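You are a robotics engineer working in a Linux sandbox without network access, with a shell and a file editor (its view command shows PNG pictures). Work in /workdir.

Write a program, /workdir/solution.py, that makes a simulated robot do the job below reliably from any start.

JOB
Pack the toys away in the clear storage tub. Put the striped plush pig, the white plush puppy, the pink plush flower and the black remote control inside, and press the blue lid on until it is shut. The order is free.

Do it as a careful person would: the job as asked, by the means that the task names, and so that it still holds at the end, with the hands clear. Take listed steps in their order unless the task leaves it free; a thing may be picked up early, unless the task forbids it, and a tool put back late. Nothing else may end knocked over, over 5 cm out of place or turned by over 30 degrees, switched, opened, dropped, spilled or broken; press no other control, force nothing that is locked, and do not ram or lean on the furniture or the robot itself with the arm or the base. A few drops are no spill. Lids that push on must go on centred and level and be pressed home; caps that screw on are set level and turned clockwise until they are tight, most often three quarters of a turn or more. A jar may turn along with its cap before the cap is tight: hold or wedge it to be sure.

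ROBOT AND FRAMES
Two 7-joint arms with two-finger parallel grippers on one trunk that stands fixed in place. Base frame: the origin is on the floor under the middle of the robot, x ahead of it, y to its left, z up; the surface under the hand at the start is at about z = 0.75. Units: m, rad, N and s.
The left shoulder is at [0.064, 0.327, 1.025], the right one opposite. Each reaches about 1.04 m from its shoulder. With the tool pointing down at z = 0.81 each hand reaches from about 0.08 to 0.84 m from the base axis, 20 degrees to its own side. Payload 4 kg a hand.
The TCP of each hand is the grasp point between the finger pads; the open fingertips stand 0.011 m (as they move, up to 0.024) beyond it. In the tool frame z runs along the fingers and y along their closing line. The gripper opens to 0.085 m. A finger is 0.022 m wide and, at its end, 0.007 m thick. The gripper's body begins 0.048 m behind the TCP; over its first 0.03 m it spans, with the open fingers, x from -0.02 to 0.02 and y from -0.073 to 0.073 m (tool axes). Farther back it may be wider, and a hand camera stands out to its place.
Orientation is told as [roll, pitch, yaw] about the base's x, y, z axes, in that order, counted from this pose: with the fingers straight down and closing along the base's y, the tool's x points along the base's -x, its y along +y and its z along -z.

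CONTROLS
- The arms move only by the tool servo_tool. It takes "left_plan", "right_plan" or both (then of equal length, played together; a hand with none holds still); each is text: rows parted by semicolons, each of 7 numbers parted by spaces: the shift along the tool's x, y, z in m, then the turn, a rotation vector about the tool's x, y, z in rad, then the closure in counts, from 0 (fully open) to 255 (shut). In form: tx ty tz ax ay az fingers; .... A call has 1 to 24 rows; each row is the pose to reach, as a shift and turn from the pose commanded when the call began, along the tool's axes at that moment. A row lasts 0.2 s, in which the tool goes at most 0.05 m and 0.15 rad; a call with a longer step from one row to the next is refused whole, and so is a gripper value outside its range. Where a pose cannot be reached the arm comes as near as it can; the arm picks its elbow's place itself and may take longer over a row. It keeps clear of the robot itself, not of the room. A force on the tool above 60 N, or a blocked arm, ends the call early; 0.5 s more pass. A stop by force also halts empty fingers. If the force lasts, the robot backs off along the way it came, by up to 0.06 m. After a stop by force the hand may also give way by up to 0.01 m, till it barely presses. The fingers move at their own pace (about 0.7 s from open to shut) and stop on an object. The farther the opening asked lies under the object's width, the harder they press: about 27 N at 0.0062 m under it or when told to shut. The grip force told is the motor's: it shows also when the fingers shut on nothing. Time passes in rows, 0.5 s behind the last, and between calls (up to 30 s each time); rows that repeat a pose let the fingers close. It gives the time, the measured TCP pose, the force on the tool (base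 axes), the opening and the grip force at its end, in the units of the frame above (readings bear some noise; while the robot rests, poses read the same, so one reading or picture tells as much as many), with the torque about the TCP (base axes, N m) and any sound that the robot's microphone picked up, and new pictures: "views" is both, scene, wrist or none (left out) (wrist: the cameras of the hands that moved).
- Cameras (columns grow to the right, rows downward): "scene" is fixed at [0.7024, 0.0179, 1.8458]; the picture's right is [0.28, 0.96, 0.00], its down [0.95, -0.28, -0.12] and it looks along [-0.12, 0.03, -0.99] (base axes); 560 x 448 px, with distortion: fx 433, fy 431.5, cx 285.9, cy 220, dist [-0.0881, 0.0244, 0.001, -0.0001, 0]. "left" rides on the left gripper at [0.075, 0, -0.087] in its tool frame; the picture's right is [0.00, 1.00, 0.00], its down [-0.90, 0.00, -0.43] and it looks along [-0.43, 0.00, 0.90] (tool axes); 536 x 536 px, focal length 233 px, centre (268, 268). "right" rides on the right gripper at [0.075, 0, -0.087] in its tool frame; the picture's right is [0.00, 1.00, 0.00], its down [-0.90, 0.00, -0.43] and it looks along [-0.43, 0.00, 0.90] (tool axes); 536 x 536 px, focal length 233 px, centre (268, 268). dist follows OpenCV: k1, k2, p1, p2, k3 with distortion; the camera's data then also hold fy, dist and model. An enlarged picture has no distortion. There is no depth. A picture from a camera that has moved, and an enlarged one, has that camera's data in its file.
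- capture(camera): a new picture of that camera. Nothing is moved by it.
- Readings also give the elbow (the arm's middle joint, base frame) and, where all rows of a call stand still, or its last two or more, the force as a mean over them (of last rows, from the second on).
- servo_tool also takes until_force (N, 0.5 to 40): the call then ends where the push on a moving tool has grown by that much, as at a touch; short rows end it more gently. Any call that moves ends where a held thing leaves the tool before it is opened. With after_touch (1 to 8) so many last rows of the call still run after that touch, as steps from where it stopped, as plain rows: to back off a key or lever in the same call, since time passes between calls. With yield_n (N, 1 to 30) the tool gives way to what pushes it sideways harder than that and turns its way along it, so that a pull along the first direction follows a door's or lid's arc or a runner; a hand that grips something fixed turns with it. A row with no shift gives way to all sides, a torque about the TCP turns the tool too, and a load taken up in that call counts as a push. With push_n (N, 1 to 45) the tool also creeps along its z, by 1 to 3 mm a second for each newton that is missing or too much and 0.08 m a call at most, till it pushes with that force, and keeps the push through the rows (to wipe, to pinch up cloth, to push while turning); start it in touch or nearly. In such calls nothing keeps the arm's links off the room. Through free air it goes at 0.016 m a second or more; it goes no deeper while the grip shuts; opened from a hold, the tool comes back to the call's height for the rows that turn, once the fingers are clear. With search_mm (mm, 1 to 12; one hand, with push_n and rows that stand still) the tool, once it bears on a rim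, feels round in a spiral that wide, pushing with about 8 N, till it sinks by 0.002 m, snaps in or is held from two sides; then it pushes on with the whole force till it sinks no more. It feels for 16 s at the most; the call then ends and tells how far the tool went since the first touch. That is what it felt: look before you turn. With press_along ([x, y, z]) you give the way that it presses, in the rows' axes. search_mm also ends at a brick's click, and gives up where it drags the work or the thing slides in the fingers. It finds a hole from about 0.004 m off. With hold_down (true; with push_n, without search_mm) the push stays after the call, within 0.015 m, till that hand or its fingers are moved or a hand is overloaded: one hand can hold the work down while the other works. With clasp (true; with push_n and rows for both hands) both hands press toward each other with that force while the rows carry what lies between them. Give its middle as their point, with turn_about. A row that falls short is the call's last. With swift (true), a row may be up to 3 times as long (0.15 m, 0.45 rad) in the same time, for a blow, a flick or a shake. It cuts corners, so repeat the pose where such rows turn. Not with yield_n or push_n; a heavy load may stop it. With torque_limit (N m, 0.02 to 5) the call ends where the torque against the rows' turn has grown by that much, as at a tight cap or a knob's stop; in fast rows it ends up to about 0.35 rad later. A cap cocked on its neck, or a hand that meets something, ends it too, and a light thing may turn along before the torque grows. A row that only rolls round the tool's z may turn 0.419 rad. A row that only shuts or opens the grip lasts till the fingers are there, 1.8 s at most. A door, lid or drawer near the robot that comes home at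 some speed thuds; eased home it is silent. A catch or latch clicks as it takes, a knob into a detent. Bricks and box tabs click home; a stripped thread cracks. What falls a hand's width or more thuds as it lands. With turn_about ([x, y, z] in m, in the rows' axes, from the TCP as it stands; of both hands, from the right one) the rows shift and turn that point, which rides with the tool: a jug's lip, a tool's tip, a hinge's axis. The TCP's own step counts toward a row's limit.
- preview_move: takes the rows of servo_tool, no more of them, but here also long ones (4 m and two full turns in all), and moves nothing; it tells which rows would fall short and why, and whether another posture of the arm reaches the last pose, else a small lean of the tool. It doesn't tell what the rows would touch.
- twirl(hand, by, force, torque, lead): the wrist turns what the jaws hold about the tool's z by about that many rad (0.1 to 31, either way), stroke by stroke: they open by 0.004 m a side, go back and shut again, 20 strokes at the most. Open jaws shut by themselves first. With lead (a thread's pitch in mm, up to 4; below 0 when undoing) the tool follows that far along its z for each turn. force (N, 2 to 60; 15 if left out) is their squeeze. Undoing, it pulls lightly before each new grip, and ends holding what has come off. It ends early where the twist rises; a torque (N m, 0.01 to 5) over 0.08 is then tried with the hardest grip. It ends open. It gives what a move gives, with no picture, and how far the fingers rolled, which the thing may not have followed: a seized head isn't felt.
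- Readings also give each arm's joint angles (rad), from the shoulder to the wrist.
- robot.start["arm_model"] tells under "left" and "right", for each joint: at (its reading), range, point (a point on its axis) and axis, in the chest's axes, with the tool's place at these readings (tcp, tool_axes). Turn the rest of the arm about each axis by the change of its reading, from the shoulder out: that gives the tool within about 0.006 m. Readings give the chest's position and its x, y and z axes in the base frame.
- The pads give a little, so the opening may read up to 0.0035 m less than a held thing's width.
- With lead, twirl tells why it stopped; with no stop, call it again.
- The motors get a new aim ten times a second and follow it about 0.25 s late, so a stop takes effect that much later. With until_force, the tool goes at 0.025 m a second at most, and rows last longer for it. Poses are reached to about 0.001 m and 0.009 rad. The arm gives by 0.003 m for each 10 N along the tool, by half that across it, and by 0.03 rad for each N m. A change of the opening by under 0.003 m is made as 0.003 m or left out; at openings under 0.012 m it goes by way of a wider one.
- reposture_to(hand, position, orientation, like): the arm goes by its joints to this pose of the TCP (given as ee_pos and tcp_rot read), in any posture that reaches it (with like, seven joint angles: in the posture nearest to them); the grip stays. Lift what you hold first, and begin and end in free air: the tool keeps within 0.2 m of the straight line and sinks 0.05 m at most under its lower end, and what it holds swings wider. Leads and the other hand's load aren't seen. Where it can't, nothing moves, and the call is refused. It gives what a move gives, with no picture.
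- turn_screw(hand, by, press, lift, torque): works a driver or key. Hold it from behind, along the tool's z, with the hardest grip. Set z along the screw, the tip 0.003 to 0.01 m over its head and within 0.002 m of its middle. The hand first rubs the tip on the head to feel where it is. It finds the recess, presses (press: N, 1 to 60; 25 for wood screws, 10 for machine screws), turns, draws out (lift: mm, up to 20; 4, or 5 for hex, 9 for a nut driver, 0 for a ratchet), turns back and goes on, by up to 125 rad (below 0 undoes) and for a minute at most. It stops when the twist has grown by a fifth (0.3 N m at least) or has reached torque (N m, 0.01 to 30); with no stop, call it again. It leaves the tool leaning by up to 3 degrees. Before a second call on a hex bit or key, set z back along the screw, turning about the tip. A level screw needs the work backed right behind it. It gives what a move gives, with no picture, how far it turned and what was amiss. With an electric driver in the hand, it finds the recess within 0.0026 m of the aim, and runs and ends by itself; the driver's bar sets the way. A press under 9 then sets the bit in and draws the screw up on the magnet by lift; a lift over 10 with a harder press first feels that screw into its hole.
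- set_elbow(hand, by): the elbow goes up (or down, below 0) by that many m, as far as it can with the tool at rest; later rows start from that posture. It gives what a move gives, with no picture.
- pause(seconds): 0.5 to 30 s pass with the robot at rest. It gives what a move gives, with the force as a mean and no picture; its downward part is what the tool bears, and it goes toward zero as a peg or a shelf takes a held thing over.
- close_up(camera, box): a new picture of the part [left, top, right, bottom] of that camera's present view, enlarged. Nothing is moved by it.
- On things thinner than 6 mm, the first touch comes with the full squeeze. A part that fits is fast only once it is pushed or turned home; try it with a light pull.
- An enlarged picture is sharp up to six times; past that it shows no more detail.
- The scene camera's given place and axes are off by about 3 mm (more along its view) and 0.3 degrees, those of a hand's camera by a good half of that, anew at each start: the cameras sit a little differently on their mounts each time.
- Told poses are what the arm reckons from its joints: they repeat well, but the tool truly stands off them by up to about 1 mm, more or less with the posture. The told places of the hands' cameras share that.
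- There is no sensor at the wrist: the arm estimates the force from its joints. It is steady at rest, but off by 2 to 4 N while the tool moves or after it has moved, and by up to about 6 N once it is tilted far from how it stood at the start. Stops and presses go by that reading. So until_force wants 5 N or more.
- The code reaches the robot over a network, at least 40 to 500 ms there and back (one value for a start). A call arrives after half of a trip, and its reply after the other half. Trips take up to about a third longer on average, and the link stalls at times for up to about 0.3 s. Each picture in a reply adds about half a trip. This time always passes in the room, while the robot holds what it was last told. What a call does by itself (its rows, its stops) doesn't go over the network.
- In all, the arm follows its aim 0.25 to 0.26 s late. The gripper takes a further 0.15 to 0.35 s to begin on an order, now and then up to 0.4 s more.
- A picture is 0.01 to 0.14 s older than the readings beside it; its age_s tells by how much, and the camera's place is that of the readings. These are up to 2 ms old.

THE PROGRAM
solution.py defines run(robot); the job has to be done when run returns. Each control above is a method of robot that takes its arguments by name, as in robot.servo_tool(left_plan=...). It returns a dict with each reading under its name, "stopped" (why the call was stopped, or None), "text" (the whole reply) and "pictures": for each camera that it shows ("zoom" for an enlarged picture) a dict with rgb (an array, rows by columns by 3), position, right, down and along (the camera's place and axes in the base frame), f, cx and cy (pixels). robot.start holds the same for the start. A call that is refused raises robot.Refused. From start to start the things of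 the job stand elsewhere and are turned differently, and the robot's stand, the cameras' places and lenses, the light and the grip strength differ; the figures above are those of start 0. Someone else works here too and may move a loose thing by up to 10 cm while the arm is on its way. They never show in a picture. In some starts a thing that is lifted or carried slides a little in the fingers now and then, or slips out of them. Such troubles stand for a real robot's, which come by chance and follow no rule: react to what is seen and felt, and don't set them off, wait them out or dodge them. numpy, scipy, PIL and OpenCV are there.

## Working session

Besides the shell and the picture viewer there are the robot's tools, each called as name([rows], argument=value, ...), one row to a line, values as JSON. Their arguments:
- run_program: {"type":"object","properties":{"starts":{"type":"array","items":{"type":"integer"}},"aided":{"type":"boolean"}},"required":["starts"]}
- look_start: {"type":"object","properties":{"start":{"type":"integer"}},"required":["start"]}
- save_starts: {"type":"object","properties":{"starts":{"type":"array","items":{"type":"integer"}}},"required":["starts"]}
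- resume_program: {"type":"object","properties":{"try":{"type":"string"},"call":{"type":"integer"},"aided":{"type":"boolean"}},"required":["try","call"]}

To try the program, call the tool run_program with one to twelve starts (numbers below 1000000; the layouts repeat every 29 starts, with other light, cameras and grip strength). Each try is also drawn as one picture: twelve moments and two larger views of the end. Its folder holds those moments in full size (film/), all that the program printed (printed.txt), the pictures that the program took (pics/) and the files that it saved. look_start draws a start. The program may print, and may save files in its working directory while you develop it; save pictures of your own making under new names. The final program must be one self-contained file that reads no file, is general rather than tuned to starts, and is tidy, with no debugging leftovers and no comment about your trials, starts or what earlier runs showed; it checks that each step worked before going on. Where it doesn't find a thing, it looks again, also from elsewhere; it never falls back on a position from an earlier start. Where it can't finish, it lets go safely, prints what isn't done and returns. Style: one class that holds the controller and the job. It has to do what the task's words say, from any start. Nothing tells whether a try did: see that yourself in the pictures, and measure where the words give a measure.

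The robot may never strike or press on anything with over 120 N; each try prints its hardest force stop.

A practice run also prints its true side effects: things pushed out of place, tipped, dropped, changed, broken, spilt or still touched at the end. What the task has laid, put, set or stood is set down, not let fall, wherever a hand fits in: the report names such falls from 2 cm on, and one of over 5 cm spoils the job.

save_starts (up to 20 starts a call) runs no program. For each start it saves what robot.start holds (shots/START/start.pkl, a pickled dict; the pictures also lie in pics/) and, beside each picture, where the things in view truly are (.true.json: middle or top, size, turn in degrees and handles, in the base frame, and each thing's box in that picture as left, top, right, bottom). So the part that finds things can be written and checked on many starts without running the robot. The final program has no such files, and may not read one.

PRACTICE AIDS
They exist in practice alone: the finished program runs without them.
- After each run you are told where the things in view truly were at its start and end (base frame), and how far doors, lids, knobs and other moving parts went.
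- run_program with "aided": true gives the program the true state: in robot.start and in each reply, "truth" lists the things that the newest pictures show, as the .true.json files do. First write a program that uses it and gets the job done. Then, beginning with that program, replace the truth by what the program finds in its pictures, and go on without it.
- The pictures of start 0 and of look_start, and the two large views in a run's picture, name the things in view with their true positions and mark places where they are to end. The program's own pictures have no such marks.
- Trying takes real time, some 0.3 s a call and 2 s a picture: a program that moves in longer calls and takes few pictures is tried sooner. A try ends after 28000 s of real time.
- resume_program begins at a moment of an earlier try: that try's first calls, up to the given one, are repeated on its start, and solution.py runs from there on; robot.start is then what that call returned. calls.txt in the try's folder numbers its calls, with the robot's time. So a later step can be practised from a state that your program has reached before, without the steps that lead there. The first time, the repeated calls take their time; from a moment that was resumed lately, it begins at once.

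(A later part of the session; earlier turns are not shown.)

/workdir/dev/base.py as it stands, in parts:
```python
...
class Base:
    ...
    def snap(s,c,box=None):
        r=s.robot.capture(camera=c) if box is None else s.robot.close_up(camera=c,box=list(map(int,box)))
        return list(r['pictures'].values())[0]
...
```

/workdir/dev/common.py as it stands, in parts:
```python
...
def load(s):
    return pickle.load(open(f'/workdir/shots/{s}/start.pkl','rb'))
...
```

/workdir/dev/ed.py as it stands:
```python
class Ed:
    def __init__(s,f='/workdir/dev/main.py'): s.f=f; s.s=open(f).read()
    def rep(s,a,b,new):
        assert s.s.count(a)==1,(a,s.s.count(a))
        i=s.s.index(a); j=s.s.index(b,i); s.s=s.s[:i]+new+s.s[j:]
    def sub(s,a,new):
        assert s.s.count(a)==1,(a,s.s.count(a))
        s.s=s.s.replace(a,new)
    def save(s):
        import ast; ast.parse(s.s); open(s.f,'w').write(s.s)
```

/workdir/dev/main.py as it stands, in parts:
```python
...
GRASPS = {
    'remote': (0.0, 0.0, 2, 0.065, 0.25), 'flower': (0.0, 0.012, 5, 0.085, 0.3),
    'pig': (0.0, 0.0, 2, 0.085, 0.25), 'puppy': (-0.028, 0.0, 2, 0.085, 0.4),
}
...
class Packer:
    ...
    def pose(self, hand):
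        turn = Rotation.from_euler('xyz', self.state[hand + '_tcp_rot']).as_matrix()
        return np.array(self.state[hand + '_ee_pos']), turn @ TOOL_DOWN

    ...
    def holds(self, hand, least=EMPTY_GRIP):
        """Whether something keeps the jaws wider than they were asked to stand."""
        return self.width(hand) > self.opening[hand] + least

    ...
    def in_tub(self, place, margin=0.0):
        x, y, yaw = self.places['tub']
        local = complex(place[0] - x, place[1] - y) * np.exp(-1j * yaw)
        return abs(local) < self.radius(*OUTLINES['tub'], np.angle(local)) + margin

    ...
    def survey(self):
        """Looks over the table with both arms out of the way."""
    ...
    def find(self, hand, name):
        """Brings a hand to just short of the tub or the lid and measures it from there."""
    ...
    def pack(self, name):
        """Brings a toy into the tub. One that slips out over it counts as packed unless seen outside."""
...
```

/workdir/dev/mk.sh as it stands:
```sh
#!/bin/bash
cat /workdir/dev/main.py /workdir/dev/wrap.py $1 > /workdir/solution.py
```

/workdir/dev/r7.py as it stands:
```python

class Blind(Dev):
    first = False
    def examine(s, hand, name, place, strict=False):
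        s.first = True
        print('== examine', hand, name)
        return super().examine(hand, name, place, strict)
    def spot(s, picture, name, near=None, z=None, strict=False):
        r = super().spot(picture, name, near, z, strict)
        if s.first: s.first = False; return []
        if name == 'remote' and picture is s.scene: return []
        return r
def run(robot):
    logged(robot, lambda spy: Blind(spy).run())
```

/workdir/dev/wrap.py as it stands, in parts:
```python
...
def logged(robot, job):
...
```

run_program(starts=[73,74,76], aided=true)

```text
start 73: the program ran to its end; ended at 125 s after 59 calls; force stops 0; side effects: none; picture: runs/070_start73/film.png
truly, at the start (base frame, m): remote control middle [0.208, -0.013, 0.761], turned 72.0 degrees; storage tub top [0.528, 0.325, 0.753], turned -16.0 degrees; striped plush pig middle [0.4, -0.154, 0.776]; storage tub middle [0.528, 0.325, 0.802], turned -16.0 degrees; plush puppy middle [0.74, 0.031, 0.768]; plush flower middle [0.592, -0.099, 0.768]; artificial plant middle [0.583, 0.034, 0.781], turned -129.0 degrees; light button middle [0.214, -0.053, 0.764], slid to -0.0 (shut 0.0, open 0.003); drive stick middle [0.218, 0.03, 0.787], turned to -0.0 degrees (shut 0.0, open 25.0)
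truly, at the end (base frame, m): remote control middle [0.304, 0.07, 0.761], turned 82.0 degrees; storage tub top [0.528, 0.325, 0.753], turned -16.0 degrees; striped plush pig middle [0.4, -0.154, 0.776]; storage tub middle [0.528, 0.325, 0.802], turned -16.0 degrees; plush puppy middle [0.74, 0.031, 0.768]; plush flower middle [0.592, -0.099, 0.768]; drive stick middle [0.306, 0.114, 0.787], turned to 0.0 degrees (shut 0.0, open 25.0); light button middle [0.317, 0.032, 0.764], slid to -0.0 (shut 0.0, open 0.003); artificial plant middle [0.583, 0.034, 0.781], turned -129.0 degrees
truly, parts that move: light button slides from 0 (shut) to 3 (open) mm: -0 at the start, -0 to -0 on the way, -0 at the end; drive stick turns from 0 (shut) to 25 (open) degrees: -0 at the start, -0 to -0 on the way, 0 at the end; rear wheels turns from 0 (shut) to 360 (open) degrees: 0 at the start, 0 to 0 on the way, 0 at the end; front wheels turns from 0 (shut) to 360 (open) degrees: 6 at the start, 6 to 6 on the way, 6 at the end; green box lid turns from 0 (shut) to 115 (open) degrees: -0 at the start, -0 to -0 on the way, -0 at the end; clear pencil case lid turns from 0 (shut) to 115 (open) degrees: -0 at the start, -0 to -0 on the way, -0 at the end; blue pencil case lid turns from 0 (shut) to 115 (open) degrees: -0 at the start, -0 to -0 on the way, -0 at the end
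picks 1 surveys 3 stowlooks 1 drags 0 pushes 0 presses 0 takes 0 stick 0 refused 0 lost 1 short 0 | KeyError: 'remote' CRASH

start 74: the program ran to its end; ended at 356 s after 179 calls; force stops 0; side effects: none; picture: runs/070_start74/film.png
truly, at the start (base frame, m): remote control middle [0.505, 0.324, 0.761], turned 5.0 degrees; storage tub top [0.702, 0.309, 0.753], turned -172.0 degrees; striped plush pig middle [0.45, -0.154, 0.776]; storage tub middle [0.702, 0.309, 0.802], turned -172.0 degrees; plush puppy middle [0.79, 0.031, 0.768]; plush flower middle [0.642, -0.099, 0.768]; light button middle [0.471, 0.303, 0.764], slid to -0.0 (shut 0.0, open 0.003); drive stick middle [0.549, 0.331, 0.787], turned to -0.0 degrees (shut 0.0, open 25.0)
truly, at the end (base frame, m): remote control middle [0.707, 0.259, 0.764], turned 5.0 degrees; striped plush pig middle [0.687, 0.25, 0.802]; storage tub middle [0.703, 0.309, 0.802], turned -171.0 degrees; plush puppy middle [0.722, 0.316, 0.799]; plush flower middle [0.696, 0.334, 0.77]
truly, parts that move: light button slides from 0 (shut) to 3 (open) mm: -0 at the start, -0 to -0 on the way, -0 at the end; drive stick turns from 0 (shut) to 25 (open) degrees: -0 at the start, -0.1 to -0 on the way, -0 at the end; front wheels turns from 0 (shut) to 360 (open) degrees: 6 at the start, 6 to 6 on the way, 6 at the end; rear wheels turns from 0 (shut) to 360 (open) degrees: 0 at the start, 0 to 0 on the way, 0 at the end; clear pencil case lid turns from 0 (shut) to 115 (open) degrees: -0 at the start, -0 to -0 on the way, -0 at the end; blue pencil case lid turns from 0 (shut) to 115 (open) degrees: -0 at the start, -0 to -0 on the way, -0 at the end; pink box lid turns from 0 (shut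) to 115 (open) degrees: -0 at the start, -0 to -0 on the way, -0 at the end
picks 4 surveys 3 stowlooks 5 drags 1 pushes 1 presses 1 takes 1 stick 0 refused 0 lost 0 short 0 | The toys are in the tub and the lid is shut.

start 76: the program ran to its end; ended at 386 s after 179 calls; force stops 0; side effects: none; picture: runs/070_start76/film.png
truly, at the start (base frame, m): remote control middle [0.263, 0.26, 0.761], turned -82.0 degrees; storage tub top [0.61, 0.406, 0.753], turned -64.0 degrees; striped plush pig middle [0.45, -0.104, 0.776]; storage tub middle [0.61, 0.406, 0.802], turned -64.0 degrees; plush puppy middle [0.79, 0.081, 0.768]; plush flower middle [0.642, -0.049, 0.768]; drive stick middle [0.274, 0.217, 0.787], turned to -0.0 degrees (shut 0.0, open 25.0); light button middle [0.239, 0.293, 0.764], slid to -0.0 (shut 0.0, open 0.003); artificial plant middle [0.633, 0.084, 0.781], turned -129.0 degrees
truly, at the end (base frame, m): remote control middle [0.633, 0.361, 0.764], turned -156.0 degrees; striped plush pig middle [0.654, 0.383, 0.802]; storage tub middle [0.611, 0.406, 0.802], turned -64.0 degrees; plush puppy middle [0.618, 0.425, 0.808]; plush flower middle [0.595, 0.43, 0.77]
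truly, parts that move: drive stick turns from 0 (shut) to 25 (open) degrees: -0 at the start, -0 to 0.1 on the way, -0 at the end; light button slides from 0 (shut) to 3 (open) mm: -0 at the start, -0 to -0 on the way, -0 at the end; front wheels turns from 0 (shut) to 360 (open) degrees: 6 at the start, 6 to 6 on the way, 6 at the end; rear wheels turns from 0 (shut) to 360 (open) degrees: 0 at the start, 0 to 0 on the way, 0 at the end; clear pencil case lid turns from 0 (shut) to 115 (open) degrees: -0 at the start, -0 to -0 on the way, -0 at the end; blue pencil case lid turns from 0 (shut) to 115 (open) degrees: -0 at the start, -0 to -0 on the way, -0 at the end; pink box lid turns from 0 (shut) to 115 (open) degrees: -0 at the start, -0 to -0 on the way, -0 at the end
picks 4 surveys 3 stowlooks 5 drags 1 pushes 1 presses 1 takes 1 stick 0 refused 0 lost 0 short 0 | The toys are in the tub and the lid is shut.
```

```bash
cd /workdir && tail -n 75 runs/070_start73/log.txt | cut -c1-220
```

```text
    cand remote 0.31[ 0.21  -0.015  1.396] 0.29[ 0.205 -0.017  1.222] err mm [ 2.1 -2.2] 8.0 deg
    cand glaring remote 0.34[ 0.211 -0.014  1.222] 0.23[ 0.207 -0.018  1.222] 
[38] 91s servo l [0.1605, 0.0614, 0.9428] w 0.085 F [1.0, -1.2, 0.7]  
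[39] capture {'camera': 'left'} 
    cand remote 0.56[ 0.207 -0.013  1.222] 0.32[ 0.203 -0.019  1.222] err mm [-1.3 -0.2] -2.0 deg
    cand glaring remote 0.51[ 0.209 -0.014  1.222] 0.31[ 0.205 -0.019  1.222] 
[40] 92s servo l [0.2304, 0.0218, 0.9419] w 0.085 F [-0.4, 0.2, -0.2]  
    plan [ 0.2067 -0.0132  0.7724] head -1.92 lean 0.25 roll 0.00 gap 0.141
== pick ['remote', True]
[41] 93s servo l [0.211, -0.0011, 0.826] w 0.0651 F [0.9, 0.0, 1.0]  
[42] capture {'camera': 'left'} 
    cand remote 0.31[ 0.205 -0.019  1.222] 0.20[ 0.21  -0.011  1.396] err mm [-3.3 -5.8] -2.0 deg
    cand glaring remote 0.38[ 0.208 -0.014  1.222] 0.32[ 0.205 -0.019  1.222] 
[43] 96s servo l [0.2067, -0.0137, 0.7729] w 0.0651 F [-0.4, 0.9, 0.1]  
[44] 99s servo l [0.2072, -0.0135, 0.7782] w 0.0312 F [-0.2, 0.1, -0.4]  
[45] 101s servo l [0.2072, -0.0135, 0.7782] w 0.0316 F [-0.3, 0.3, -0.6]  
[46] 103s servo l [0.2075, -0.0141, 0.9887] w 0.0316 F [0.0, -0.2, -0.3]  
    ~ remote [0.208, -0.013, 0.761] -> [0.207, -0.013, 0.972] yaw 71.0 tilt 0 top None
== stow ['remote', np.float64(0.7782)]
== find ['left', 'tub']
[47] 105s repos l [0.3032, 0.0504, 0.9872] w 0.0293 F [1.6, 2.2, 0.2] [0.8 0.1 0.0 2.0 -0.2 0.9 0.8] e1.44 ['heard: thud', 'stopped (left hand): the held thing left the tool; the commanded pose is now the measured one']
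    ~ remote [0.207, -0.013, 0.972] -> [0.304, 0.07, 0.761] yaw 82.0 tilt 0 top None
== examine left tub
[48] capture {'camera': 'left'} 
    cand tub  
[49] 107s servo l [0.2229, 0.0364, 0.9884] w 0.0293 F [-0.2, 1.0, 0.3]  
[50] capture {'camera': 'left'} 
    cand tub  
[51] 109s servo l [0.3011, 0.049, 0.9882] w 0.0293 F [-0.5, 0.4, 0.9]  
== survey []
[52] 115s repos l [0.2005, 0.7, 1.1002] w 0.0293 F [0.2, -1.2, -0.4] [-1.2 0.2 0.0 1.5 -0.0 1.5 0.0] e1.44 
[53] capture {'camera': 'scene'} 
    cand tub 0.65[0.531 0.322 1.257] 0.42[0.321 0.097 0.   ] err mm [ 3. -3.] -2.0 deg
    trace tub 0.65 [0.5312 0.3215 1.2975] err mm [ 3.2 -3.5] 0.3 deg
    cand lid 0.65[ 0.702 -0.356  0.   ] 0.15[ 0.708 -0.305  1.466] err mm [2. 4.] 0.0 deg z 0.755 tilt 0
    trace lid 0.53 [ 0.7037 -0.358   0.0031] err mm [3.7 2. ] 0.2 deg z 0.755 tilt 0
    trace lid 0.53 [ 0.7037 -0.3576  1.5766] err mm [3.7 2.4] 0.3 deg z 0.755 tilt 0
    cand plant 0.47[0.582 0.031 2.443] 0.18[0.561 0.055 5.411] err mm [-1. -3.] -91.0 deg
    cand puppy 0.54[0.741 0.031 0.   ] 0.19[ 0.558 -0.551  3.491] err mm [1. 0.]
    cand flower 0.65[ 0.6   -0.101  0.628] 0.20[ 0.945 -0.413  0.105] err mm [ 8. -2.]
    cand pig 0.48[ 0.405 -0.155  4.538] 0.12[0.912 0.01  0.   ] err mm [ 5. -1.]
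    cand remote 0.35[0.309 0.069 1.396] 0.20[0.309 0.063 1.396] err mm [ 5.4 -0.5] -2.0 deg
    cand glaring remote 0.21[0.321 0.07  1.222] 0.13[0.744 0.028 4.014] 
    cand tub 0.65[0.531 0.322 1.257] 0.42[0.321 0.097 0.   ] err mm [ 3. -3.] -2.0 deg
    trace tub 0.65 [0.5312 0.3215 1.2975] err mm [ 3.2 -3.5] 0.3 deg
[54] 121s repos l [0.4264, 0.3244, 0.9897] w 0.0293 F [0.3, 1.7, 0.7] [-0.3 0.0 -0.3 2.1 0.0 0.7 0.0] e1.45 
== examine left tub
[55] capture {'camera': 'left'} 
    cand tub 0.62[0.529 0.323 1.257] 0.24[0.541 0.361 1.257] err mm [ 1.2 -1.5] -2.0 deg
    trace tub 0.79 [0.5304 0.3245 1.2809] err mm [ 2.4 -0.5] -0.6 deg
[56] 123s servo l [0.4243, 0.245, 0.9895] w 0.0293 F [0.4, 0.9, 0.6]  
[57] capture {'camera': 'left'} 
    cand tub 0.61[0.529 0.323 1.257] 0.28[0.537 0.343 1.257] err mm [ 1.2 -1.5] -2.0 deg
    trace tub 0.77 [0.5309 0.3244 1.278 ] err mm [ 2.9 -0.6] -0.8 deg
[58] 125s servo l [0.427, 0.3238, 0.9904] w 0.0293 F [0.2, 0.0, 0.0]  
[59] capture {'camera': 'left'} 
    trace tub 0.79 [0.5306 0.3245 1.2754] err mm [ 2.6 -0.5] -0.9 deg
Traceback (most recent call last):
  File "solution.py", line 1047, in logged
    try: job(spy)
         ~~~^^^^^
  File "solution.py", line 1081, in <lambda>
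    logged(robot, lambda spy: Blind(spy).run())
                              ~~~~~~~~~~~~~~^^
  File "solution.py", line 960, in run
    self.pack_toys()
    ~~~~~~~~~~~~~~^^
  File "solution.py", line 722, in pack_toys
    self.pack(name)
    ~~~~~~~~~^^^^^^
  File "solution.py", line 711, in pack
    del self.places[name]
        ~~~~~~~~~~~^^^^^^
KeyError: 'remote'
CRASH
```

```bash
cd /workdir && cat > dev/e1.py <<'EOF'
from ed import Ed
e=Ed()
e.sub("""        self.stick_side = 1
        self.edges""","""        self.carried_to = None
        self.stick_side = 1
        self.edges""")
e.sub("""        \"\"\"Calls a control of the robot, and listens for the lid's snap.\"\"\"
        reply = getattr(self.robot, control)(**arguments)
        self.snapped |= 'snap' in str(reply.get('heard'))
        return reply
""","""        \"\"\"Calls a control of the robot, listens for the lid's snap and notes how far a toy was carried.\"\"\"
        reply = getattr(self.robot, control)(**arguments)
        self.snapped |= 'snap' in str(reply.get('heard'))
        if self.holds('left'):
            self.carried_to = reply.get('left_ee_pos', self.carried_to)
        return reply
""")
e.sub("""                del self.places[name]
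                if self.in_tub(self.pose('left')[0], 0.06):
""","""                self.places.pop(name, None)
                if self.in_tub(self.carried_to, 0.06):
""")
e.sub("""        self.survey()
        for name in GRASPS:
            self.pack(name)
        self.survey()
""","""        self.survey()
        if 'tub' not in self.places:
            self.find('left', 'tub')
        for name in GRASPS:
            self.pack(name)
        self.survey()
""")
e.save()
EOF
cd dev && python3 e1.py && cd .. && cat > dev/r8.py <<'EOF'

class Chaos(Dev):
    rng = None
    def spot(s, picture, name, near=None, z=None, strict=False):
        if s.rng is None: s.rng = np.random.default_rng(int(s.robot.start['pictures']['scene']['rgb'].sum()))
        r = super().spot(picture, name, near, z, strict)
        if s.rng.random() < 0.3: print('    BLIND', name); return []
        return r
def run(robot):
    logged(robot, lambda spy: Chaos(spy).run())
EOF
dev/mk.sh /workdir/dev/r7.py; grep -n "capture" -A1 runs/070_start73/calls.txt | head -3; python3 - <<'EOF'
import pickle
s=pickle.load(open('/workdir/shots/0/start.pkl','rb')); print(list(s))
EOF
```

```text
3:3 16.6 s capture
4-4 19.8 s servo_tool
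5:5 19.8 s capture
['stopped', 'text', 'time', 'left_ee_pos', 'left_tcp_rot', 'left_contact_force', 'left_ft_torque', 'left_gripper_width', 'left_finger_force', 'left_joint angles', 'left_elbow', 'right_ee_pos', 'right_tcp_rot', 'right_contact_force', 'right_ft_torque', 'right_gripper_width', 'right_finger_force', 'right_joint angles', 'right_elbow', 'chest position', 'chest axes', 'pictures', 'arm_model']
```

run_program(starts=[73], aided=true)

```text
start 73: the program ran to its end; ended at 405 s after 221 calls; force stops 0; side effects: none; picture: runs/071_start73/film.png
truly, at the start (base frame, m): remote control middle [0.208, -0.013, 0.761], turned 72.0 degrees; storage tub top [0.528, 0.325, 0.753], turned -16.0 degrees; striped plush pig middle [0.4, -0.154, 0.776]; storage tub middle [0.528, 0.325, 0.802], turned -16.0 degrees; plush puppy middle [0.74, 0.031, 0.768]; plush flower middle [0.592, -0.099, 0.768]; artificial plant middle [0.583, 0.034, 0.781], turned -129.0 degrees; light button middle [0.214, -0.053, 0.764], slid to -0.0 (shut 0.0, open 0.003); drive stick middle [0.218, 0.03, 0.787], turned to -0.0 degrees (shut 0.0, open 25.0)
truly, at the end (base frame, m): remote control middle [0.521, 0.276, 0.764], turned 160.0 degrees; striped plush pig middle [0.561, 0.292, 0.799]; storage tub middle [0.529, 0.325, 0.802], turned -16.0 degrees; plush puppy middle [0.549, 0.34, 0.812]; plush flower middle [0.534, 0.353, 0.77]
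truly, parts that move: light button slides from 0 (shut) to 3 (open) mm: -0 at the start, -0 to -0 on the way, -0 at the end; drive stick turns from 0 (shut) to 25 (open) degrees: -0 at the start, -0.1 to -0 on the way, -0 at the end; rear wheels turns from 0 (shut) to 360 (open) degrees: 0 at the start, 0 to 0 on the way, 0 at the end; front wheels turns from 0 (shut) to 360 (open) degrees: 6 at the start, 6 to 6 on the way, 6 at the end; green box lid turns from 0 (shut) to 115 (open) degrees: -0 at the start, -0 to -0 on the way, -0 at the end; clear pencil case lid turns from 0 (shut) to 115 (open) degrees: -0 at the start, -0 to -0 on the way, -0 at the end; blue pencil case lid turns from 0 (shut) to 115 (open) degrees: -0 at the start, -0 to -0 on the way, -0 at the end; pink box lid turns from 0 (shut) to 115 (open) degrees: -0 at the start, -0 to -0 on the way, -0 at the end
picks 5 surveys 3 stowlooks 5 drags 1 pushes 1 presses 1 takes 1 stick 0 refused 0 lost 0 short 1 | The toys are in the tub and the lid is shut.
```

```bash
cd /workdir && grep -n "^==\|out of reach\|heard\|~ remote" runs/071_start73/log.txt | cut -c1-230 | head -50; dev/mk.sh /workdir/dev/r8.py
```

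```text
1:== survey []
16:== approach ['remote']
18:== survey []
40:== examine left remote
52:== examine left remote
56:[17] 45s servo l [0.8825, 0.429, 0.9424] w 0.085 F [0.0, 1.1, 0.6]  ['left hand out of reach, approached as far as the arm can: row 2 (row 2: joint 4 at its end (1 is at the shoulder); short by 0.027 m and 0.0 ']
69:== examine left remote
91:== examine left remote
101:== pick ['remote', True]
103:    ~ remote [0.208, -0.013, 0.761] -> [0.214, -0.015, 0.762] yaw 73.0 tilt 0 top None
105:    ~ remote [0.214, -0.015, 0.762] -> [0.231, -0.02, 0.762] yaw 72.0 tilt 0 top None
108:== approach ['remote']
110:    ~ remote [0.231, -0.02, 0.762] -> [0.272, -0.034, 0.761] yaw 51.0 tilt 0 top None
114:== examine left remote
126:== examine left remote
136:== pick ['remote', np.True_]
145:    ~ remote [0.272, -0.034, 0.761] -> [0.273, -0.035, 0.97] yaw 51.0 tilt 0 top None
146:== stow ['remote', np.float64(0.7793)]
147:== find ['left', 'tub']
149:    ~ remote [0.273, -0.035, 0.97] -> [0.431, 0.324, 0.97] yaw 178.0 tilt 7 top None
150:== examine left tub
155:    ~ remote [0.431, 0.324, 0.97] -> [0.428, 0.245, 0.971] yaw 178.0 tilt 7 top None
160:    ~ remote [0.428, 0.245, 0.971] -> [0.431, 0.324, 0.971] yaw 178.0 tilt 7 top None
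162:    ~ remote [0.431, 0.324, 0.971] -> [0.518, 0.29, 0.94] yaw 166.0 tilt 12 top None
164:    ~ remote [0.518, 0.29, 0.94] -> [0.523, 0.285, 0.88] yaw 166.0 tilt 12 top None
168:    ~ remote [0.523, 0.285, 0.88] -> [0.524, 0.284, 0.767] yaw 165.0 tilt 11 top None
169:== release [0.042]
174:== approach ['flower']
178:== examine left flower
187:== pick ['flower', True]
196:== stow ['flower', np.float64(0.7771)]
197:== find ['left', 'tub']
200:== examine left tub
219:== release [0.085]
221:    ~ remote [0.524, 0.284, 0.767] -> [0.52, 0.277, 0.764] yaw 161.0 tilt 0 top None
226:== approach ['pig']
230:== examine left pig
238:== pick ['pig', True]
246:== stow ['pig', np.float64(0.7793)]
247:== find ['left', 'tub']
250:== examine left tub
270:== release [0.061]
277:== approach ['puppy']
281:== examine left puppy
290:== pick ['puppy', True]
299:== stow ['puppy', np.float64(0.7793)]
300:== find ['left', 'tub']
303:== examine left tub
322:== release [0.061]
329:== survey []
```

run_program(starts=[7,14,17,30,38,60,66,70], aided=true)

```text
start 7: the program ran to its end; ended at 491 s after 226 calls; force stops 0; side effects: none; picture: runs/072_start7/film.png
truly, at the start (base frame, m): remote control middle [0.336, 0.385, 0.761], turned -87.0 degrees; storage tub top [0.589, 0.372, 0.753], turned 28.0 degrees; striped plush pig middle [0.4, -0.104, 0.776]; storage tub middle [0.589, 0.372, 0.802], turned 28.0 degrees; plush puppy middle [0.74, 0.081, 0.768]; plush flower middle [0.592, -0.049, 0.768]; artificial plant middle [0.583, 0.084, 0.781], turned -129.0 degrees; drive stick middle [0.342, 0.341, 0.787], turned to -0.0 degrees (shut 0.0, open 25.0)
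truly, at the end (base frame, m): remote control middle [0.631, 0.339, 0.764], turned -152.0 degrees; storage tub top [0.605, 0.378, 0.753], turned 30.0 degrees; striped plush pig middle [0.652, 0.394, 0.791]; storage tub middle [0.605, 0.378, 0.802], turned 30.0 degrees; plush puppy middle [0.612, 0.422, 0.806]; plush flower middle [0.577, 0.399, 0.77]
truly, parts that move: drive stick turns from 0 (shut) to 25 (open) degrees: -0 at the start, -0.3 to 0.1 on the way, -0 at the end; light button slides from 0 (shut) to 3 (open) mm: -0 at the start, -0 to -0 on the way, -0 at the end; front wheels turns from 0 (shut) to 360 (open) degrees: 6 at the start, 6 to 6 on the way, 6 at the end; rear wheels turns from 0 (shut) to 360 (open) degrees: 0 at the start, 0 to 0 on the way, 0 at the end; clear pencil case lid turns from 0 (shut) to 115 (open) degrees: -0 at the start, -0 to -0 on the way, -0 at the end; blue pencil case lid turns from 0 (shut) to 115 (open) degrees: -0 at the start, -0 to -0 on the way, -0 at the end; pink box lid turns from 0 (shut) to 115 (open) degrees: -0 at the start, -0 to -0 on the way, -0 at the end
picks 5 surveys 7 stowlooks 6 drags 1 pushes 1 presses 0 takes 1 stick 0 refused 3 lost 0 short 3 | Not done: the lid is not shut

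start 14: the program ran to its end; ended at 436 s after 190 calls; force stops 0; side effects: none; picture: runs/072_start14/film.png
truly, at the start (base frame, m): remote control middle [0.414, 0.236, 0.761], turned 113.0 degrees; storage tub top [0.681, 0.457, 0.753], turned -4.0 degrees; striped plush pig middle [0.5, -0.104, 0.776]; storage tub middle [0.681, 0.457, 0.802], turned -4.0 degrees; plush puppy middle [0.84, 0.081, 0.768]; plush flower middle [0.692, -0.049, 0.768]; drive stick middle [0.393, 0.275, 0.787], turned to -0.0 degrees (shut 0.0, open 25.0)
truly, at the end (base frame, m): remote control middle [0.681, 0.404, 0.764], turned 173.0 degrees; storage tub middle [0.681, 0.457, 0.802], turned -4.0 degrees
truly, parts that move: drive stick turns from 0 (shut) to 25 (open) degrees: -0 at the start, -0.3 to 0.2 on the way, 0.2 at the end; light button slides from 0 (shut) to 3 (open) mm: -0 at the start, -0 to -0 on the way, -0 at the end; front wheels turns from 0 (shut) to 360 (open) degrees: 6 at the start, 6 to 6 on the way, 6 at the end; test button slides from 0 (shut) to 3 (open) mm: -0 at the start, -0 to -0 on the way, -0 at the end; tester spring slides from 0 (shut) to 3 (open) mm: -0 at the start, -0 to -0 on the way, -0 at the end; clear pencil case lid turns from 0 (shut) to 115 (open) degrees: -0 at the start, -0 to -0 on the way, -0 at the end; blue pencil case lid turns from 0 (shut) to 115 (open) degrees: -0 at the start, -0 to -0 on the way, -0 at the end; green box lid turns from 0 (shut) to 115 (open) degrees: -0 at the start, -0 to -0 on the way, -0 at the end
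picks 5 surveys 8 stowlooks 6 drags 1 pushes 1 presses 0 takes 1 stick 0 refused 1 lost 0 short 2 | Stopped: the lid was not found Not done: the lid is not shut

start 17: the program ran to its end; ended at 529 s after 221 calls; force stops 0; side effects: none; picture: runs/072_start17/film.png
truly, at the start (base frame, m): remote control middle [0.322, -0.014, 0.761], turned 114.0 degrees; storage tub top [0.685, 0.509, 0.753], turned 148.0 degrees; striped plush pig middle [0.45, -0.104, 0.776]; storage tub middle [0.685, 0.509, 0.802], turned 148.0 degrees; plush puppy middle [0.79, 0.081, 0.768]; plush flower middle [0.642, -0.049, 0.768]; drive stick middle [0.3, 0.024, 0.787], turned to -0.0 degrees (shut 0.0, open 25.0); light button middle [0.354, -0.039, 0.764], slid to -0.0 (shut 0.0, open 0.003); artificial plant middle [0.633, 0.084, 0.781], turned -129.0 degrees
truly, at the end (base frame, m): remote control middle [0.723, 0.48, 0.764], turned -127.0 degrees; storage tub top [0.685, 0.509, 0.753], turned 148.0 degrees; striped plush pig middle [0.732, 0.517, 0.802]; storage tub middle [0.685, 0.509, 0.802], turned 148.0 degrees; plush puppy middle [0.677, 0.533, 0.807]; plush flower middle [0.661, 0.519, 0.77]
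truly, parts that move: drive stick turns from 0 (shut) to 25 (open) degrees: -0 at the start, -0.1 to 0.3 on the way, 0 at the end; light button slides from 0 (shut) to 3 (open) mm: -0 at the start, -0 to -0 on the way, -0 at the end; front wheels turns from 0 (shut) to 360 (open) degrees: 6 at the start, 6 to 6 on the way, 6 at the end; test button slides from 0 (shut) to 3 (open) mm: -0 at the start, -0 to -0 on the way, -0 at the end; rear wheels turns from 0 (shut) to 360 (open) degrees: 0 at the start, 0 to 0 on the way, 0 at the end; tester spring slides from 0 (shut) to 3 (open) mm: -0 at the start, -0 to -0 on the way, -0 at the end; green box lid turns from 0 (shut) to 115 (open) degrees: -0 at the start, -0 to -0 on the way, -0 at the end; car power switch slides from 0 (shut) to 6 (open) mm: 0 at the start, 0 to 0 on the way, 0 at the end
picks 6 surveys 8 stowlooks 6 drags 1 pushes 1 presses 1 takes 1 stick 0 refused 0 lost 1 short 0 | The toys are in the tub and the lid is shut.

start 30: the program ran to its end; ended at 386 s after 179 calls; force stops 0; side effects: none; picture: runs/072_start30/film.png
truly, at the start (base frame, m): remote control middle [0.48, 0.247, 0.761], turned 73.0 degrees; storage tub top [0.728, 0.341, 0.753], turned 175.0 degrees; striped plush pig middle [0.45, -0.104, 0.776]; storage tub middle [0.728, 0.341, 0.802], turned 175.0 degrees; plush puppy middle [0.79, 0.081, 0.768]; plush flower middle [0.642, -0.049, 0.768]; drive stick middle [0.489, 0.29, 0.787], turned to -0.0 degrees (shut 0.0, open 25.0); artificial plant middle [0.633, 0.084, 0.781], turned -129.0 degrees
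truly, at the end (base frame, m): remote control middle [0.721, 0.299, 0.764], turned -9.0 degrees; striped plush pig middle [0.701, 0.295, 0.802]; storage tub middle [0.729, 0.341, 0.802], turned 176.0 degrees; plush puppy middle [0.746, 0.356, 0.801]; plush flower middle [0.729, 0.367, 0.77]
truly, parts that move: drive stick turns from 0 (shut) to 25 (open) degrees: -0 at the start, -0.2 to 0.1 on the way, -0 at the end; light button slides from 0 (shut) to 3 (open) mm: -0 at the start, -0 to -0 on the way, -0 at the end; front wheels turns from 0 (shut) to 360 (open) degrees: 6 at the start, 6 to 6 on the way, 6 at the end; rear wheels turns from 0 (shut) to 360 (open) degrees: 0 at the start, 0 to 0 on the way, 0 at the end; clear pencil case lid turns from 0 (shut) to 115 (open) degrees: -0 at the start, -0 to -0 on the way, -0 at the end; blue pencil case lid turns from 0 (shut) to 115 (open) degrees: -0 at the start, -0 to -0 on the way, -0 at the end; car power switch slides from 0 (shut) to 6 (open) mm: 0 at the start, 0 to 0 on the way, 0 at the end; pink box lid turns from 0 (shut) to 115 (open) degrees: -0 at the start, -0 to -0 on the way, -0 at the end
picks 5 surveys 5 stowlooks 5 drags 1 pushes 1 presses 1 takes 1 stick 0 refused 0 lost 0 short 0 | The toys are in the tub and the lid is shut.

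start 38: the program ran to its end; ended at 96 s after 37 calls; force stops 0; side effects: none; picture: runs/072_start38/film.png
truly, at the start (base frame, m): remote control middle [0.324, 0.026, 0.761], turned 112.0 degrees; storage tub top [0.756, 0.496, 0.753], turned 5.0 degrees; striped plush pig middle [0.5, -0.054, 0.776]; storage tub middle [0.756, 0.496, 0.802], turned 5.0 degrees; plush puppy middle [0.84, 0.131, 0.768]; plush flower middle [0.692, 0.001, 0.768]; light button middle [0.355, -0.001, 0.764], slid to -0.0 (shut 0.0, open 0.003); drive stick middle [0.304, 0.065, 0.787], turned to -0.0 degrees (shut 0.0, open 25.0); artificial plant middle [0.683, 0.134, 0.781], turned -129.0 degrees
truly, at the end (base frame, m): remote control middle [0.324, 0.026, 0.761], turned 112.0 degrees; storage tub top [0.756, 0.496, 0.753], turned 5.0 degrees; striped plush pig middle [0.5, -0.054, 0.776]; storage tub middle [0.756, 0.496, 0.802], turned 5.0 degrees; plush puppy middle [0.84, 0.131, 0.768]; plush flower middle [0.692, 0.001, 0.768]
truly, parts that move: light button slides from 0 (shut) to 3 (open) mm: -0 at the start, -0 to -0 on the way, -0 at the end; drive stick turns from 0 (shut) to 25 (open) degrees: -0 at the start, -0 to -0 on the way, -0 at the end
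picks 0 surveys 2 stowlooks 1 drags 0 pushes 0 presses 0 takes 0 stick 0 refused 0 lost 0 short 0 | Stopped: the tub was not found Not done: the remote is not in the tub, the flower is not in the tub, the pig is not in the tub, the puppy is not in the tub, the lid is not shut

start 60: the program ran to its end; ended at 517 s after 222 calls; force stops 0; side effects: none; picture: runs/072_start60/film.png
truly, at the start (base frame, m): remote control middle [0.396, 0.365, 0.761], turned -2.0 degrees; storage tub top [0.612, 0.297, 0.753], turned 93.0 degrees; striped plush pig middle [0.45, -0.104, 0.776]; storage tub middle [0.612, 0.297, 0.802], turned 93.0 degrees; plush puppy middle [0.79, 0.081, 0.768]; plush flower middle [0.642, -0.049, 0.768]; drive stick middle [0.44, 0.367, 0.787], turned to -0.0 degrees (shut 0.0, open 25.0); artificial plant middle [0.633, 0.084, 0.781], turned -129.0 degrees
truly, at the end (base frame, m): remote control middle [0.61, 0.25, 0.764], turned -3.0 degrees; striped plush pig middle [0.588, 0.244, 0.802]; storage tub middle [0.613, 0.298, 0.802], turned 93.0 degrees; plush puppy middle [0.629, 0.304, 0.8]
truly, parts that move: drive stick turns from 0 (shut) to 25 (open) degrees: -0 at the start, -0.1 to 0.1 on the way, 0 at the end; light button slides from 0 (shut) to 3 (open) mm: -0 at the start, -0 to -0 on the way, -0 at the end; front wheels turns from 0 (shut) to 360 (open) degrees: 6 at the start, 6 to 6 on the way, 6 at the end; rear wheels turns from 0 (shut) to 360 (open) degrees: 0 at the start, 0 to 0 on the way, 0 at the end; clear pencil case lid turns from 0 (shut) to 115 (open) degrees: -0 at the start, -0 to -0 on the way, -0 at the end; blue pencil case lid turns from 0 (shut) to 115 (open) degrees: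 -0 at the start, -0 to -0 on the way, -0 at the end; pink box lid turns from 0 (shut) to 115 (open) degrees: -0 at the start, -0 to -0 on the way, -0 at the end
picks 6 surveys 8 stowlooks 5 drags 1 pushes 1 presses 0 takes 1 stick 0 refused 0 lost 0 short 0 | Stopped: the lid was not found Not done: the lid is not shut

start 66: the program ran to its end; ended at 431 s after 193 calls; force stops 0; side effects: none; picture: runs/072_start66/film.png
truly, at the start (base frame, m): remote control middle [0.469, 0.166, 0.761], turned 34.0 degrees; storage tub top [0.698, 0.371, 0.753], turned -154.0 degrees; striped plush pig middle [0.5, -0.154, 0.776]; storage tub middle [0.698, 0.371, 0.802], turned -154.0 degrees; plush puppy middle [0.84, 0.031, 0.768]; plush flower middle [0.692, -0.099, 0.768]; drive stick middle [0.503, 0.194, 0.787], turned to -0.0 degrees (shut 0.0, open 25.0); light button middle [0.449, 0.13, 0.764], slid to -0.0 (shut 0.0, open 0.003); artificial plant middle [0.683, 0.034, 0.781], turned -129.0 degrees
truly, at the end (base frame, m): remote control middle [0.717, 0.341, 0.772], turned 24.0 degrees; storage tub top [0.696, 0.376, 0.753], turned -154.0 degrees; striped plush pig middle [0.71, 0.307, 0.81]; storage tub middle [0.696, 0.376, 0.802], turned -154.0 degrees; plush puppy middle [0.709, 0.399, 0.798]; plush flower middle [0.68, 0.394, 0.77]
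truly, parts that move: drive stick turns from 0 (shut) to 25 (open) degrees: -0 at the start, -0.2 to 0.3 on the way, 0.1 at the end; light button slides from 0 (shut) to 3 (open) mm: -0 at the start, -0 to 3 on the way, -0 at the end; front wheels turns from 0 (shut) to 360 (open) degrees: 6 at the start, 6 to 6 on the way, 6 at the end; rear wheels turns from 0 (shut) to 360 (open) degrees: 0 at the start, 0 to 0 on the way, 0 at the end; test button slides from 0 (shut) to 3 (open) mm: -0 at the start, -0 to -0 on the way, -0 at the end; clear pencil case lid turns from 0 (shut) to 115 (open) degrees: -0 at the start, -0 to -0 on the way, -0 at the end; blue pencil case lid turns from 0 (shut) to 115 (open) degrees: -0 at the start, -0 to -0 on the way, -0 at the end; green box lid turns from 0 (shut) to 115 (open) degrees: -0 at the start, -0 to -0 on the way, -0 at the end
picks 7 surveys 6 stowlooks 6 drags 1 pushes 1 presses 1 takes 1 stick 2 refused 0 lost 1 short 0 | The toys are in the tub and the lid is shut.

start 70: the program ran to its end; ended at 386 s after 194 calls; force stops 0; side effects: plant was pushed out of place; picture: runs/072_start70/film.png
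truly, at the start (base frame, m): remote control middle [0.458, 0.076, 0.761], turned -112.0 degrees; storage tub top [0.636, 0.429, 0.753], turned -164.0 degrees; striped plush pig middle [0.5, -0.054, 0.776]; storage tub middle [0.636, 0.429, 0.802], turned -164.0 degrees; plush puppy middle [0.84, 0.131, 0.768]; plush flower middle [0.692, 0.001, 0.768]; drive stick middle [0.445, 0.034, 0.787], turned to -0.0 degrees (shut 0.0, open 25.0)
truly, at the end (base frame, m): remote control middle [0.645, 0.386, 0.764], turned 11.0 degrees; striped plush pig middle [0.622, 0.376, 0.802]; storage tub middle [0.636, 0.429, 0.802], turned -163.0 degrees; plush flower middle [0.623, 0.456, 0.77]
truly, parts that move: drive stick turns from 0 (shut) to 25 (open) degrees: -0 at the start, -0.2 to 0.1 on the way, 0 at the end; light button slides from 0 (shut) to 3 (open) mm: -0 at the start, -0 to -0 on the way, -0 at the end; front wheels turns from 0 (shut) to 360 (open) degrees: 6 at the start, 6 to 6 on the way, 6 at the end; rear wheels turns from 0 (shut) to 360 (open) degrees: 0 at the start, 0 to 0 on the way, 0 at the end; clear pencil case lid turns from 0 (shut) to 115 (open) degrees: -0 at the start, -0 to -0 on the way, -0 at the end; blue pencil case lid turns from 0 (shut) to 115 (open) degrees: -0 at the start, -0 to -0 on the way, -0 at the end; pink box lid turns from 0 (shut) to 115 (open) degrees: -0 at the start, -0 to -0 on the way, -0 at the end
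picks 5 surveys 5 stowlooks 5 drags 1 pushes 1 presses 0 takes 1 stick 0 refused 1 lost 0 short 2 | Stopped: the lid was not found Not done: the lid is not shut
```

```bash
cd /workdir && grep -v "cand \(plant\|puppy\|pig\|flower\|remote\|glaring\|lid\)\|trace lid" runs/072_start38/log.txt | cut -c1-170 | head -70; echo ======; grep -n "^==\|BLIND\|!\|~ remote\|heard" runs/072_start66/log.txt | cut -c1-200 | head -60
```

```text
== survey []
[1] 8s repos r [0.1999, -0.6505, 1.0998] w 0.0851 F [1.5, -1.4, -0.7] [-1.1 0.1 0.0 1.6 -0.0 1.5 -0.0] e1.44 
[2] 17s repos l [0.1998, 0.6997, 1.1] w 0.0851 F [0.2, -2.2, -1.2] [-1.2 0.2 0.0 1.5 -0.0 1.5 0.0] e1.44 
[3] capture {'camera': 'scene'} 
    cand tub 0.51[0.759 0.499 0.105] 0.35[0.576 0.328 0.838] err mm [3. 3.] 1.0 deg
    trace tub 0.46 [0.7601 0.4987 0.0977] err mm [4.1 2.7] 0.6 deg
    BLIND tub
    BLIND lid
    BLIND plant
    BLIND puppy
    BLIND flower
    BLIND pig
== find ['left', 'tub']
== survey []
[4] capture {'camera': 'scene'} 
    cand tub 0.51[0.759 0.499 0.105] 0.36[0.576 0.328 0.838] err mm [3. 3.] 1.0 deg
    trace tub 0.46 [0.76   0.4987 0.0978] err mm [4.  2.7] 0.6 deg
    BLIND tub
    BLIND pig
    cand tub 0.51[0.759 0.499 0.105] 0.36[0.576 0.328 0.838] err mm [3. 3.] 1.0 deg
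    trace tub 0.46 [0.76   0.4987 0.0978] err mm [4.  2.7] 0.6 deg
    BLIND tub
[5] 26s repos l [0.4504, 0.2998, 1.1202] w 0.0851 F [-1.1, 0.1, 0.6] [0.0 -0.1 -0.0 1.8 -0.0 1.0 0.0] e1.44 
[6] capture {'camera': 'left'} 
    cand tub 0.65[0.756 0.496 0.105] 0.32[0.729 0.493 0.105] err mm [0. 0.] 1.0 deg
    trace tub 0.62 [0.7579 0.4955 0.099 ] err mm [ 1.9 -0.5] 0.7 deg
    BLIND tub
[7] 31s repos l [0.1998, 0.6997, 1.1003] w 0.0851 F [-2.0, -1.3, -1.0] [-1.2 0.2 0.0 1.5 -0.0 1.5 0.0] e1.44 
[8] 35s repos r [0.4493, -0.2498, 1.1202] w 0.0851 F [-0.4, -1.6, -0.5] [0.2 -0.1 -0.0 1.8 -0.0 1.0 0.0] e1.44 
[9] capture {'camera': 'right'} 
    cand tub 0.26[ 0.447 -0.086  0.   ] 0.26[ 0.417 -0.086  0.105] err mm [-309. -582.] -5.0 deg
[10] 40s repos r [0.1997, -0.6502, 1.0994] w 0.0851 F [0.9, -0.9, 0.0] [-1.1 0.1 0.0 1.6 -0.0 1.5 -0.0] e1.44 
[11] 46s repos l [0.3103, 0.0354, 0.9907] w 0.0851 F [-0.4, -0.4, 1.2] [0.4 -0.0 -0.4 2.2 -0.0 0.5 0.0] e1.45 
[12] capture {'camera': 'left'} 
    cand tub 0.16[ 0.288 -0.013  0.733] 0.16[ 0.52  -0.075  0.   ] err mm [-467.6 -508.9] 37.0 deg
    BLIND tub
[13] 48s servo l [0.2495, -0.0168, 0.99] w 0.0851 F [0.0, -1.7, 0.0]  
[14] capture {'camera': 'left'} 
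    cand tub 0.16[ 0.504 -0.089  0.   ] 0.15[ 0.362 -0.061  0.314] err mm [-251.6 -584.9] -5.0 deg
[15] 50s servo l [0.3109, 0.035, 0.9901] w 0.0851 F [0.7, -1.2, 0.1]  
[16] 52s repos l [0.348, -0.0232, 0.9899] w 0.0851 F [-0.9, -0.4, -0.1] [0.8 0.1 -0.0 2.0 0.0 0.5 -0.0] e1.44 
[17] capture {'camera': 'left'} 
    cand tub 0.17[ 0.53  -0.092  0.   ] 0.16[0.446 0.024 0.733] err mm [-226.  -588.5] -5.0 deg
[18] 54s servo l [0.2861, -0.074, 0.9903] w 0.0851 F [-0.7, 0.6, -0.4]  
[19] capture {'camera': 'left'} 
    cand tub 0.15[ 0.514 -0.106  0.   ] 0.14[ 0.384 -0.004  0.   ] err mm [-242.  -602.5] -5.0 deg
    BLIND tub
[20] 55s servo l [0.3484, -0.0226, 0.9905] w 0.0851 F [-1.0, -1.1, 0.8]  
[21] 58s repos l [0.5507, 0.0001, 1.1203] w 0.0851 F [-1.4, -0.4, 1.9] [0.6 0.3 0.0 1.3 -0.0 1.1 0.0] e1.42 
[22] capture {'camera': 'left'} 
    cand tub 0.22[0.48  0.064 1.257] 0.22[0.603 0.046 0.314] err mm [-276. -432.] -23.0 deg
    BLIND tub
[23] 64s repos l [0.1997, 0.6997, 1.0998] w 0.0851 F [0.7, -1.1, -0.1] [-1.1 0.2 0.1 1.5 -0.0 1.5 0.0] e1.44 
[24] 70s repos l [0.2699, 0.0998, 1.1204] w 0.0851 F [-0.8, -0.3, 0.4] [0.8 -0.3 -0.0 2.0 -0.0 1.0 0.0] e1.42 
[25] capture {'camera': 'left'} 
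    cand tub 0.19[0.318 0.208 0.105] 0.18[0.663 0.196 1.361] err mm [-438. -288.] 1.0 deg
[26] 77s repos l [0.1996, 0.7, 1.0999] w 0.0851 F [-0.7, -2.0, -1.0] [-1.2 0.2 0.1 1.5 -0.0 1.5 0.0] e1.44 
[27] 82s repos l [0.2682, 0.231, 0.9907] w 0.0851 F [-1.9, -2.8, 0.4] [0.4 -0.2 -0.0 2.3 -0.0 1.0 0.0] e1.43 
[28] capture {'camera': 'left'} 
    cand tub 0.19[0.341 0.252 0.   ] 0.15[0.295 0.334 1.361] err mm [-414.6 -243.7] -5.0 deg
    BLIND tub
[29] 84s servo l [0.2328, 0.1588, 0.9898] w 0.0851 F [0.3, -4.2, -0.6]  
[30] capture {'camera': 'left'} 
    cand tub 0.15[0.289 0.242 0.942] 0.14[0.329 0.232 1.466] err mm [-466.6 -253.7] -41.0 deg
    BLIND tub
[31] 85s servo l [0.2681, 0.2321, 0.99] w 0.0851 F [-0.3, -2.3, -0.9]  
[32] 88s repos l [0.5096, 0.2314, 0.9898] w 0.0851 F [-1.7, -0.1, 0.8] [0.2 0.2 0.0 2.0 -0.0 0.5 0.0] e1.44 
[33] capture {'camera': 'left'} 
    cand tub 0.21[0.748 0.444 1.466] 0.20[0.754 0.49  1.466] err mm [ -7.6 -51.9] -11.0 deg
    trace tub 0.64 [0.753  0.4894 1.6678] err mm [-3.  -6.6] 0.6 deg
======
1:== survey []
7:    BLIND tub
12:    BLIND puppy
14:    BLIND flower
18:== find ['left', 'tub']
19:== survey []
26:    BLIND lid
31:    BLIND pig
40:== approach ['remote']
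47:    BLIND remote
52:    BLIND remote
54:== survey []
65:    BLIND puppy
68:    BLIND pig
73:    BLIND remote
78:    BLIND remote
92:== pick ['remote', True]
101:    ~ remote [0.469, 0.166, 0.761] -> [0.471, 0.124, 0.771] yaw 53.0 tilt 111 top None
102:== stow ['remote', np.float64(0.7786)]
103:== approach ['remote']
105:    ~ remote [0.471, 0.124, 0.771] -> [0.465, 0.13, 0.769] yaw 51.0 tilt 90 top None
106:== survey []
112:    BLIND tub
116:    BLIND lid
127:    BLIND remote
180:== pick ['remote', np.True_]
224:    ~ remote [0.465, 0.13, 0.769] -> [0.465, 0.13, 0.981] yaw 48.0 tilt 91 top None
225:== stow ['remote', np.float64(0.778)]
226:== find ['left', 'tub']
228:    ~ remote [0.465, 0.13, 0.981] -> [0.548, 0.36, 0.981] yaw 3.0 tilt 90 top None
233:    ~ remote [0.548, 0.36, 0.981] -> [0.707, 0.338, 0.948] yaw 25.0 tilt 79 top None
235:    ~ remote [0.707, 0.338, 0.948] -> [0.715, 0.337, 0.888] yaw 25.0 tilt 78 top None
239:    ~ remote [0.715, 0.337, 0.888] -> [0.715, 0.336, 0.772] yaw 24.0 tilt 79 top None
240:    ! light button 0.0009
241:== release [0.042]
247:== approach ['flower']
253:    BLIND flower
259:    BLIND plant
261:== pick ['flower', True]
265:    BLIND flower
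266:== approach ['flower']
274:    BLIND plant
276:== pick ['flower', np.False_]
280:    BLIND flower
286:== stow ['flower', np.float64(0.7777)]
287:== find ['left', 'tub']
301:== release [0.085]
307:== approach ['pig']
314:== pick ['pig', True]
323:== stow ['pig', np.float64(0.7802)]
324:== find ['left', 'tub']
336:[92] 220s servo l [0.6886, 0.3273, 0.8175] w 0.0122 F [-1.7, 1.5, 2.8]  ['heard: click', 'stopped in row 19 (left hand): TOUCH']
338:    ! light button 0.003
339:== release [0.061]
341:    ~ remote [0.715, 0.336, 0.772] -> [0.716, 0.34, 0.772] yaw 25.0 tilt 90 top None
346:== approach ['puppy']
354:== pick ['puppy', True]
358:    BLIND puppy
359:== approach ['puppy']
368:== pick ['puppy', np.False_]
```

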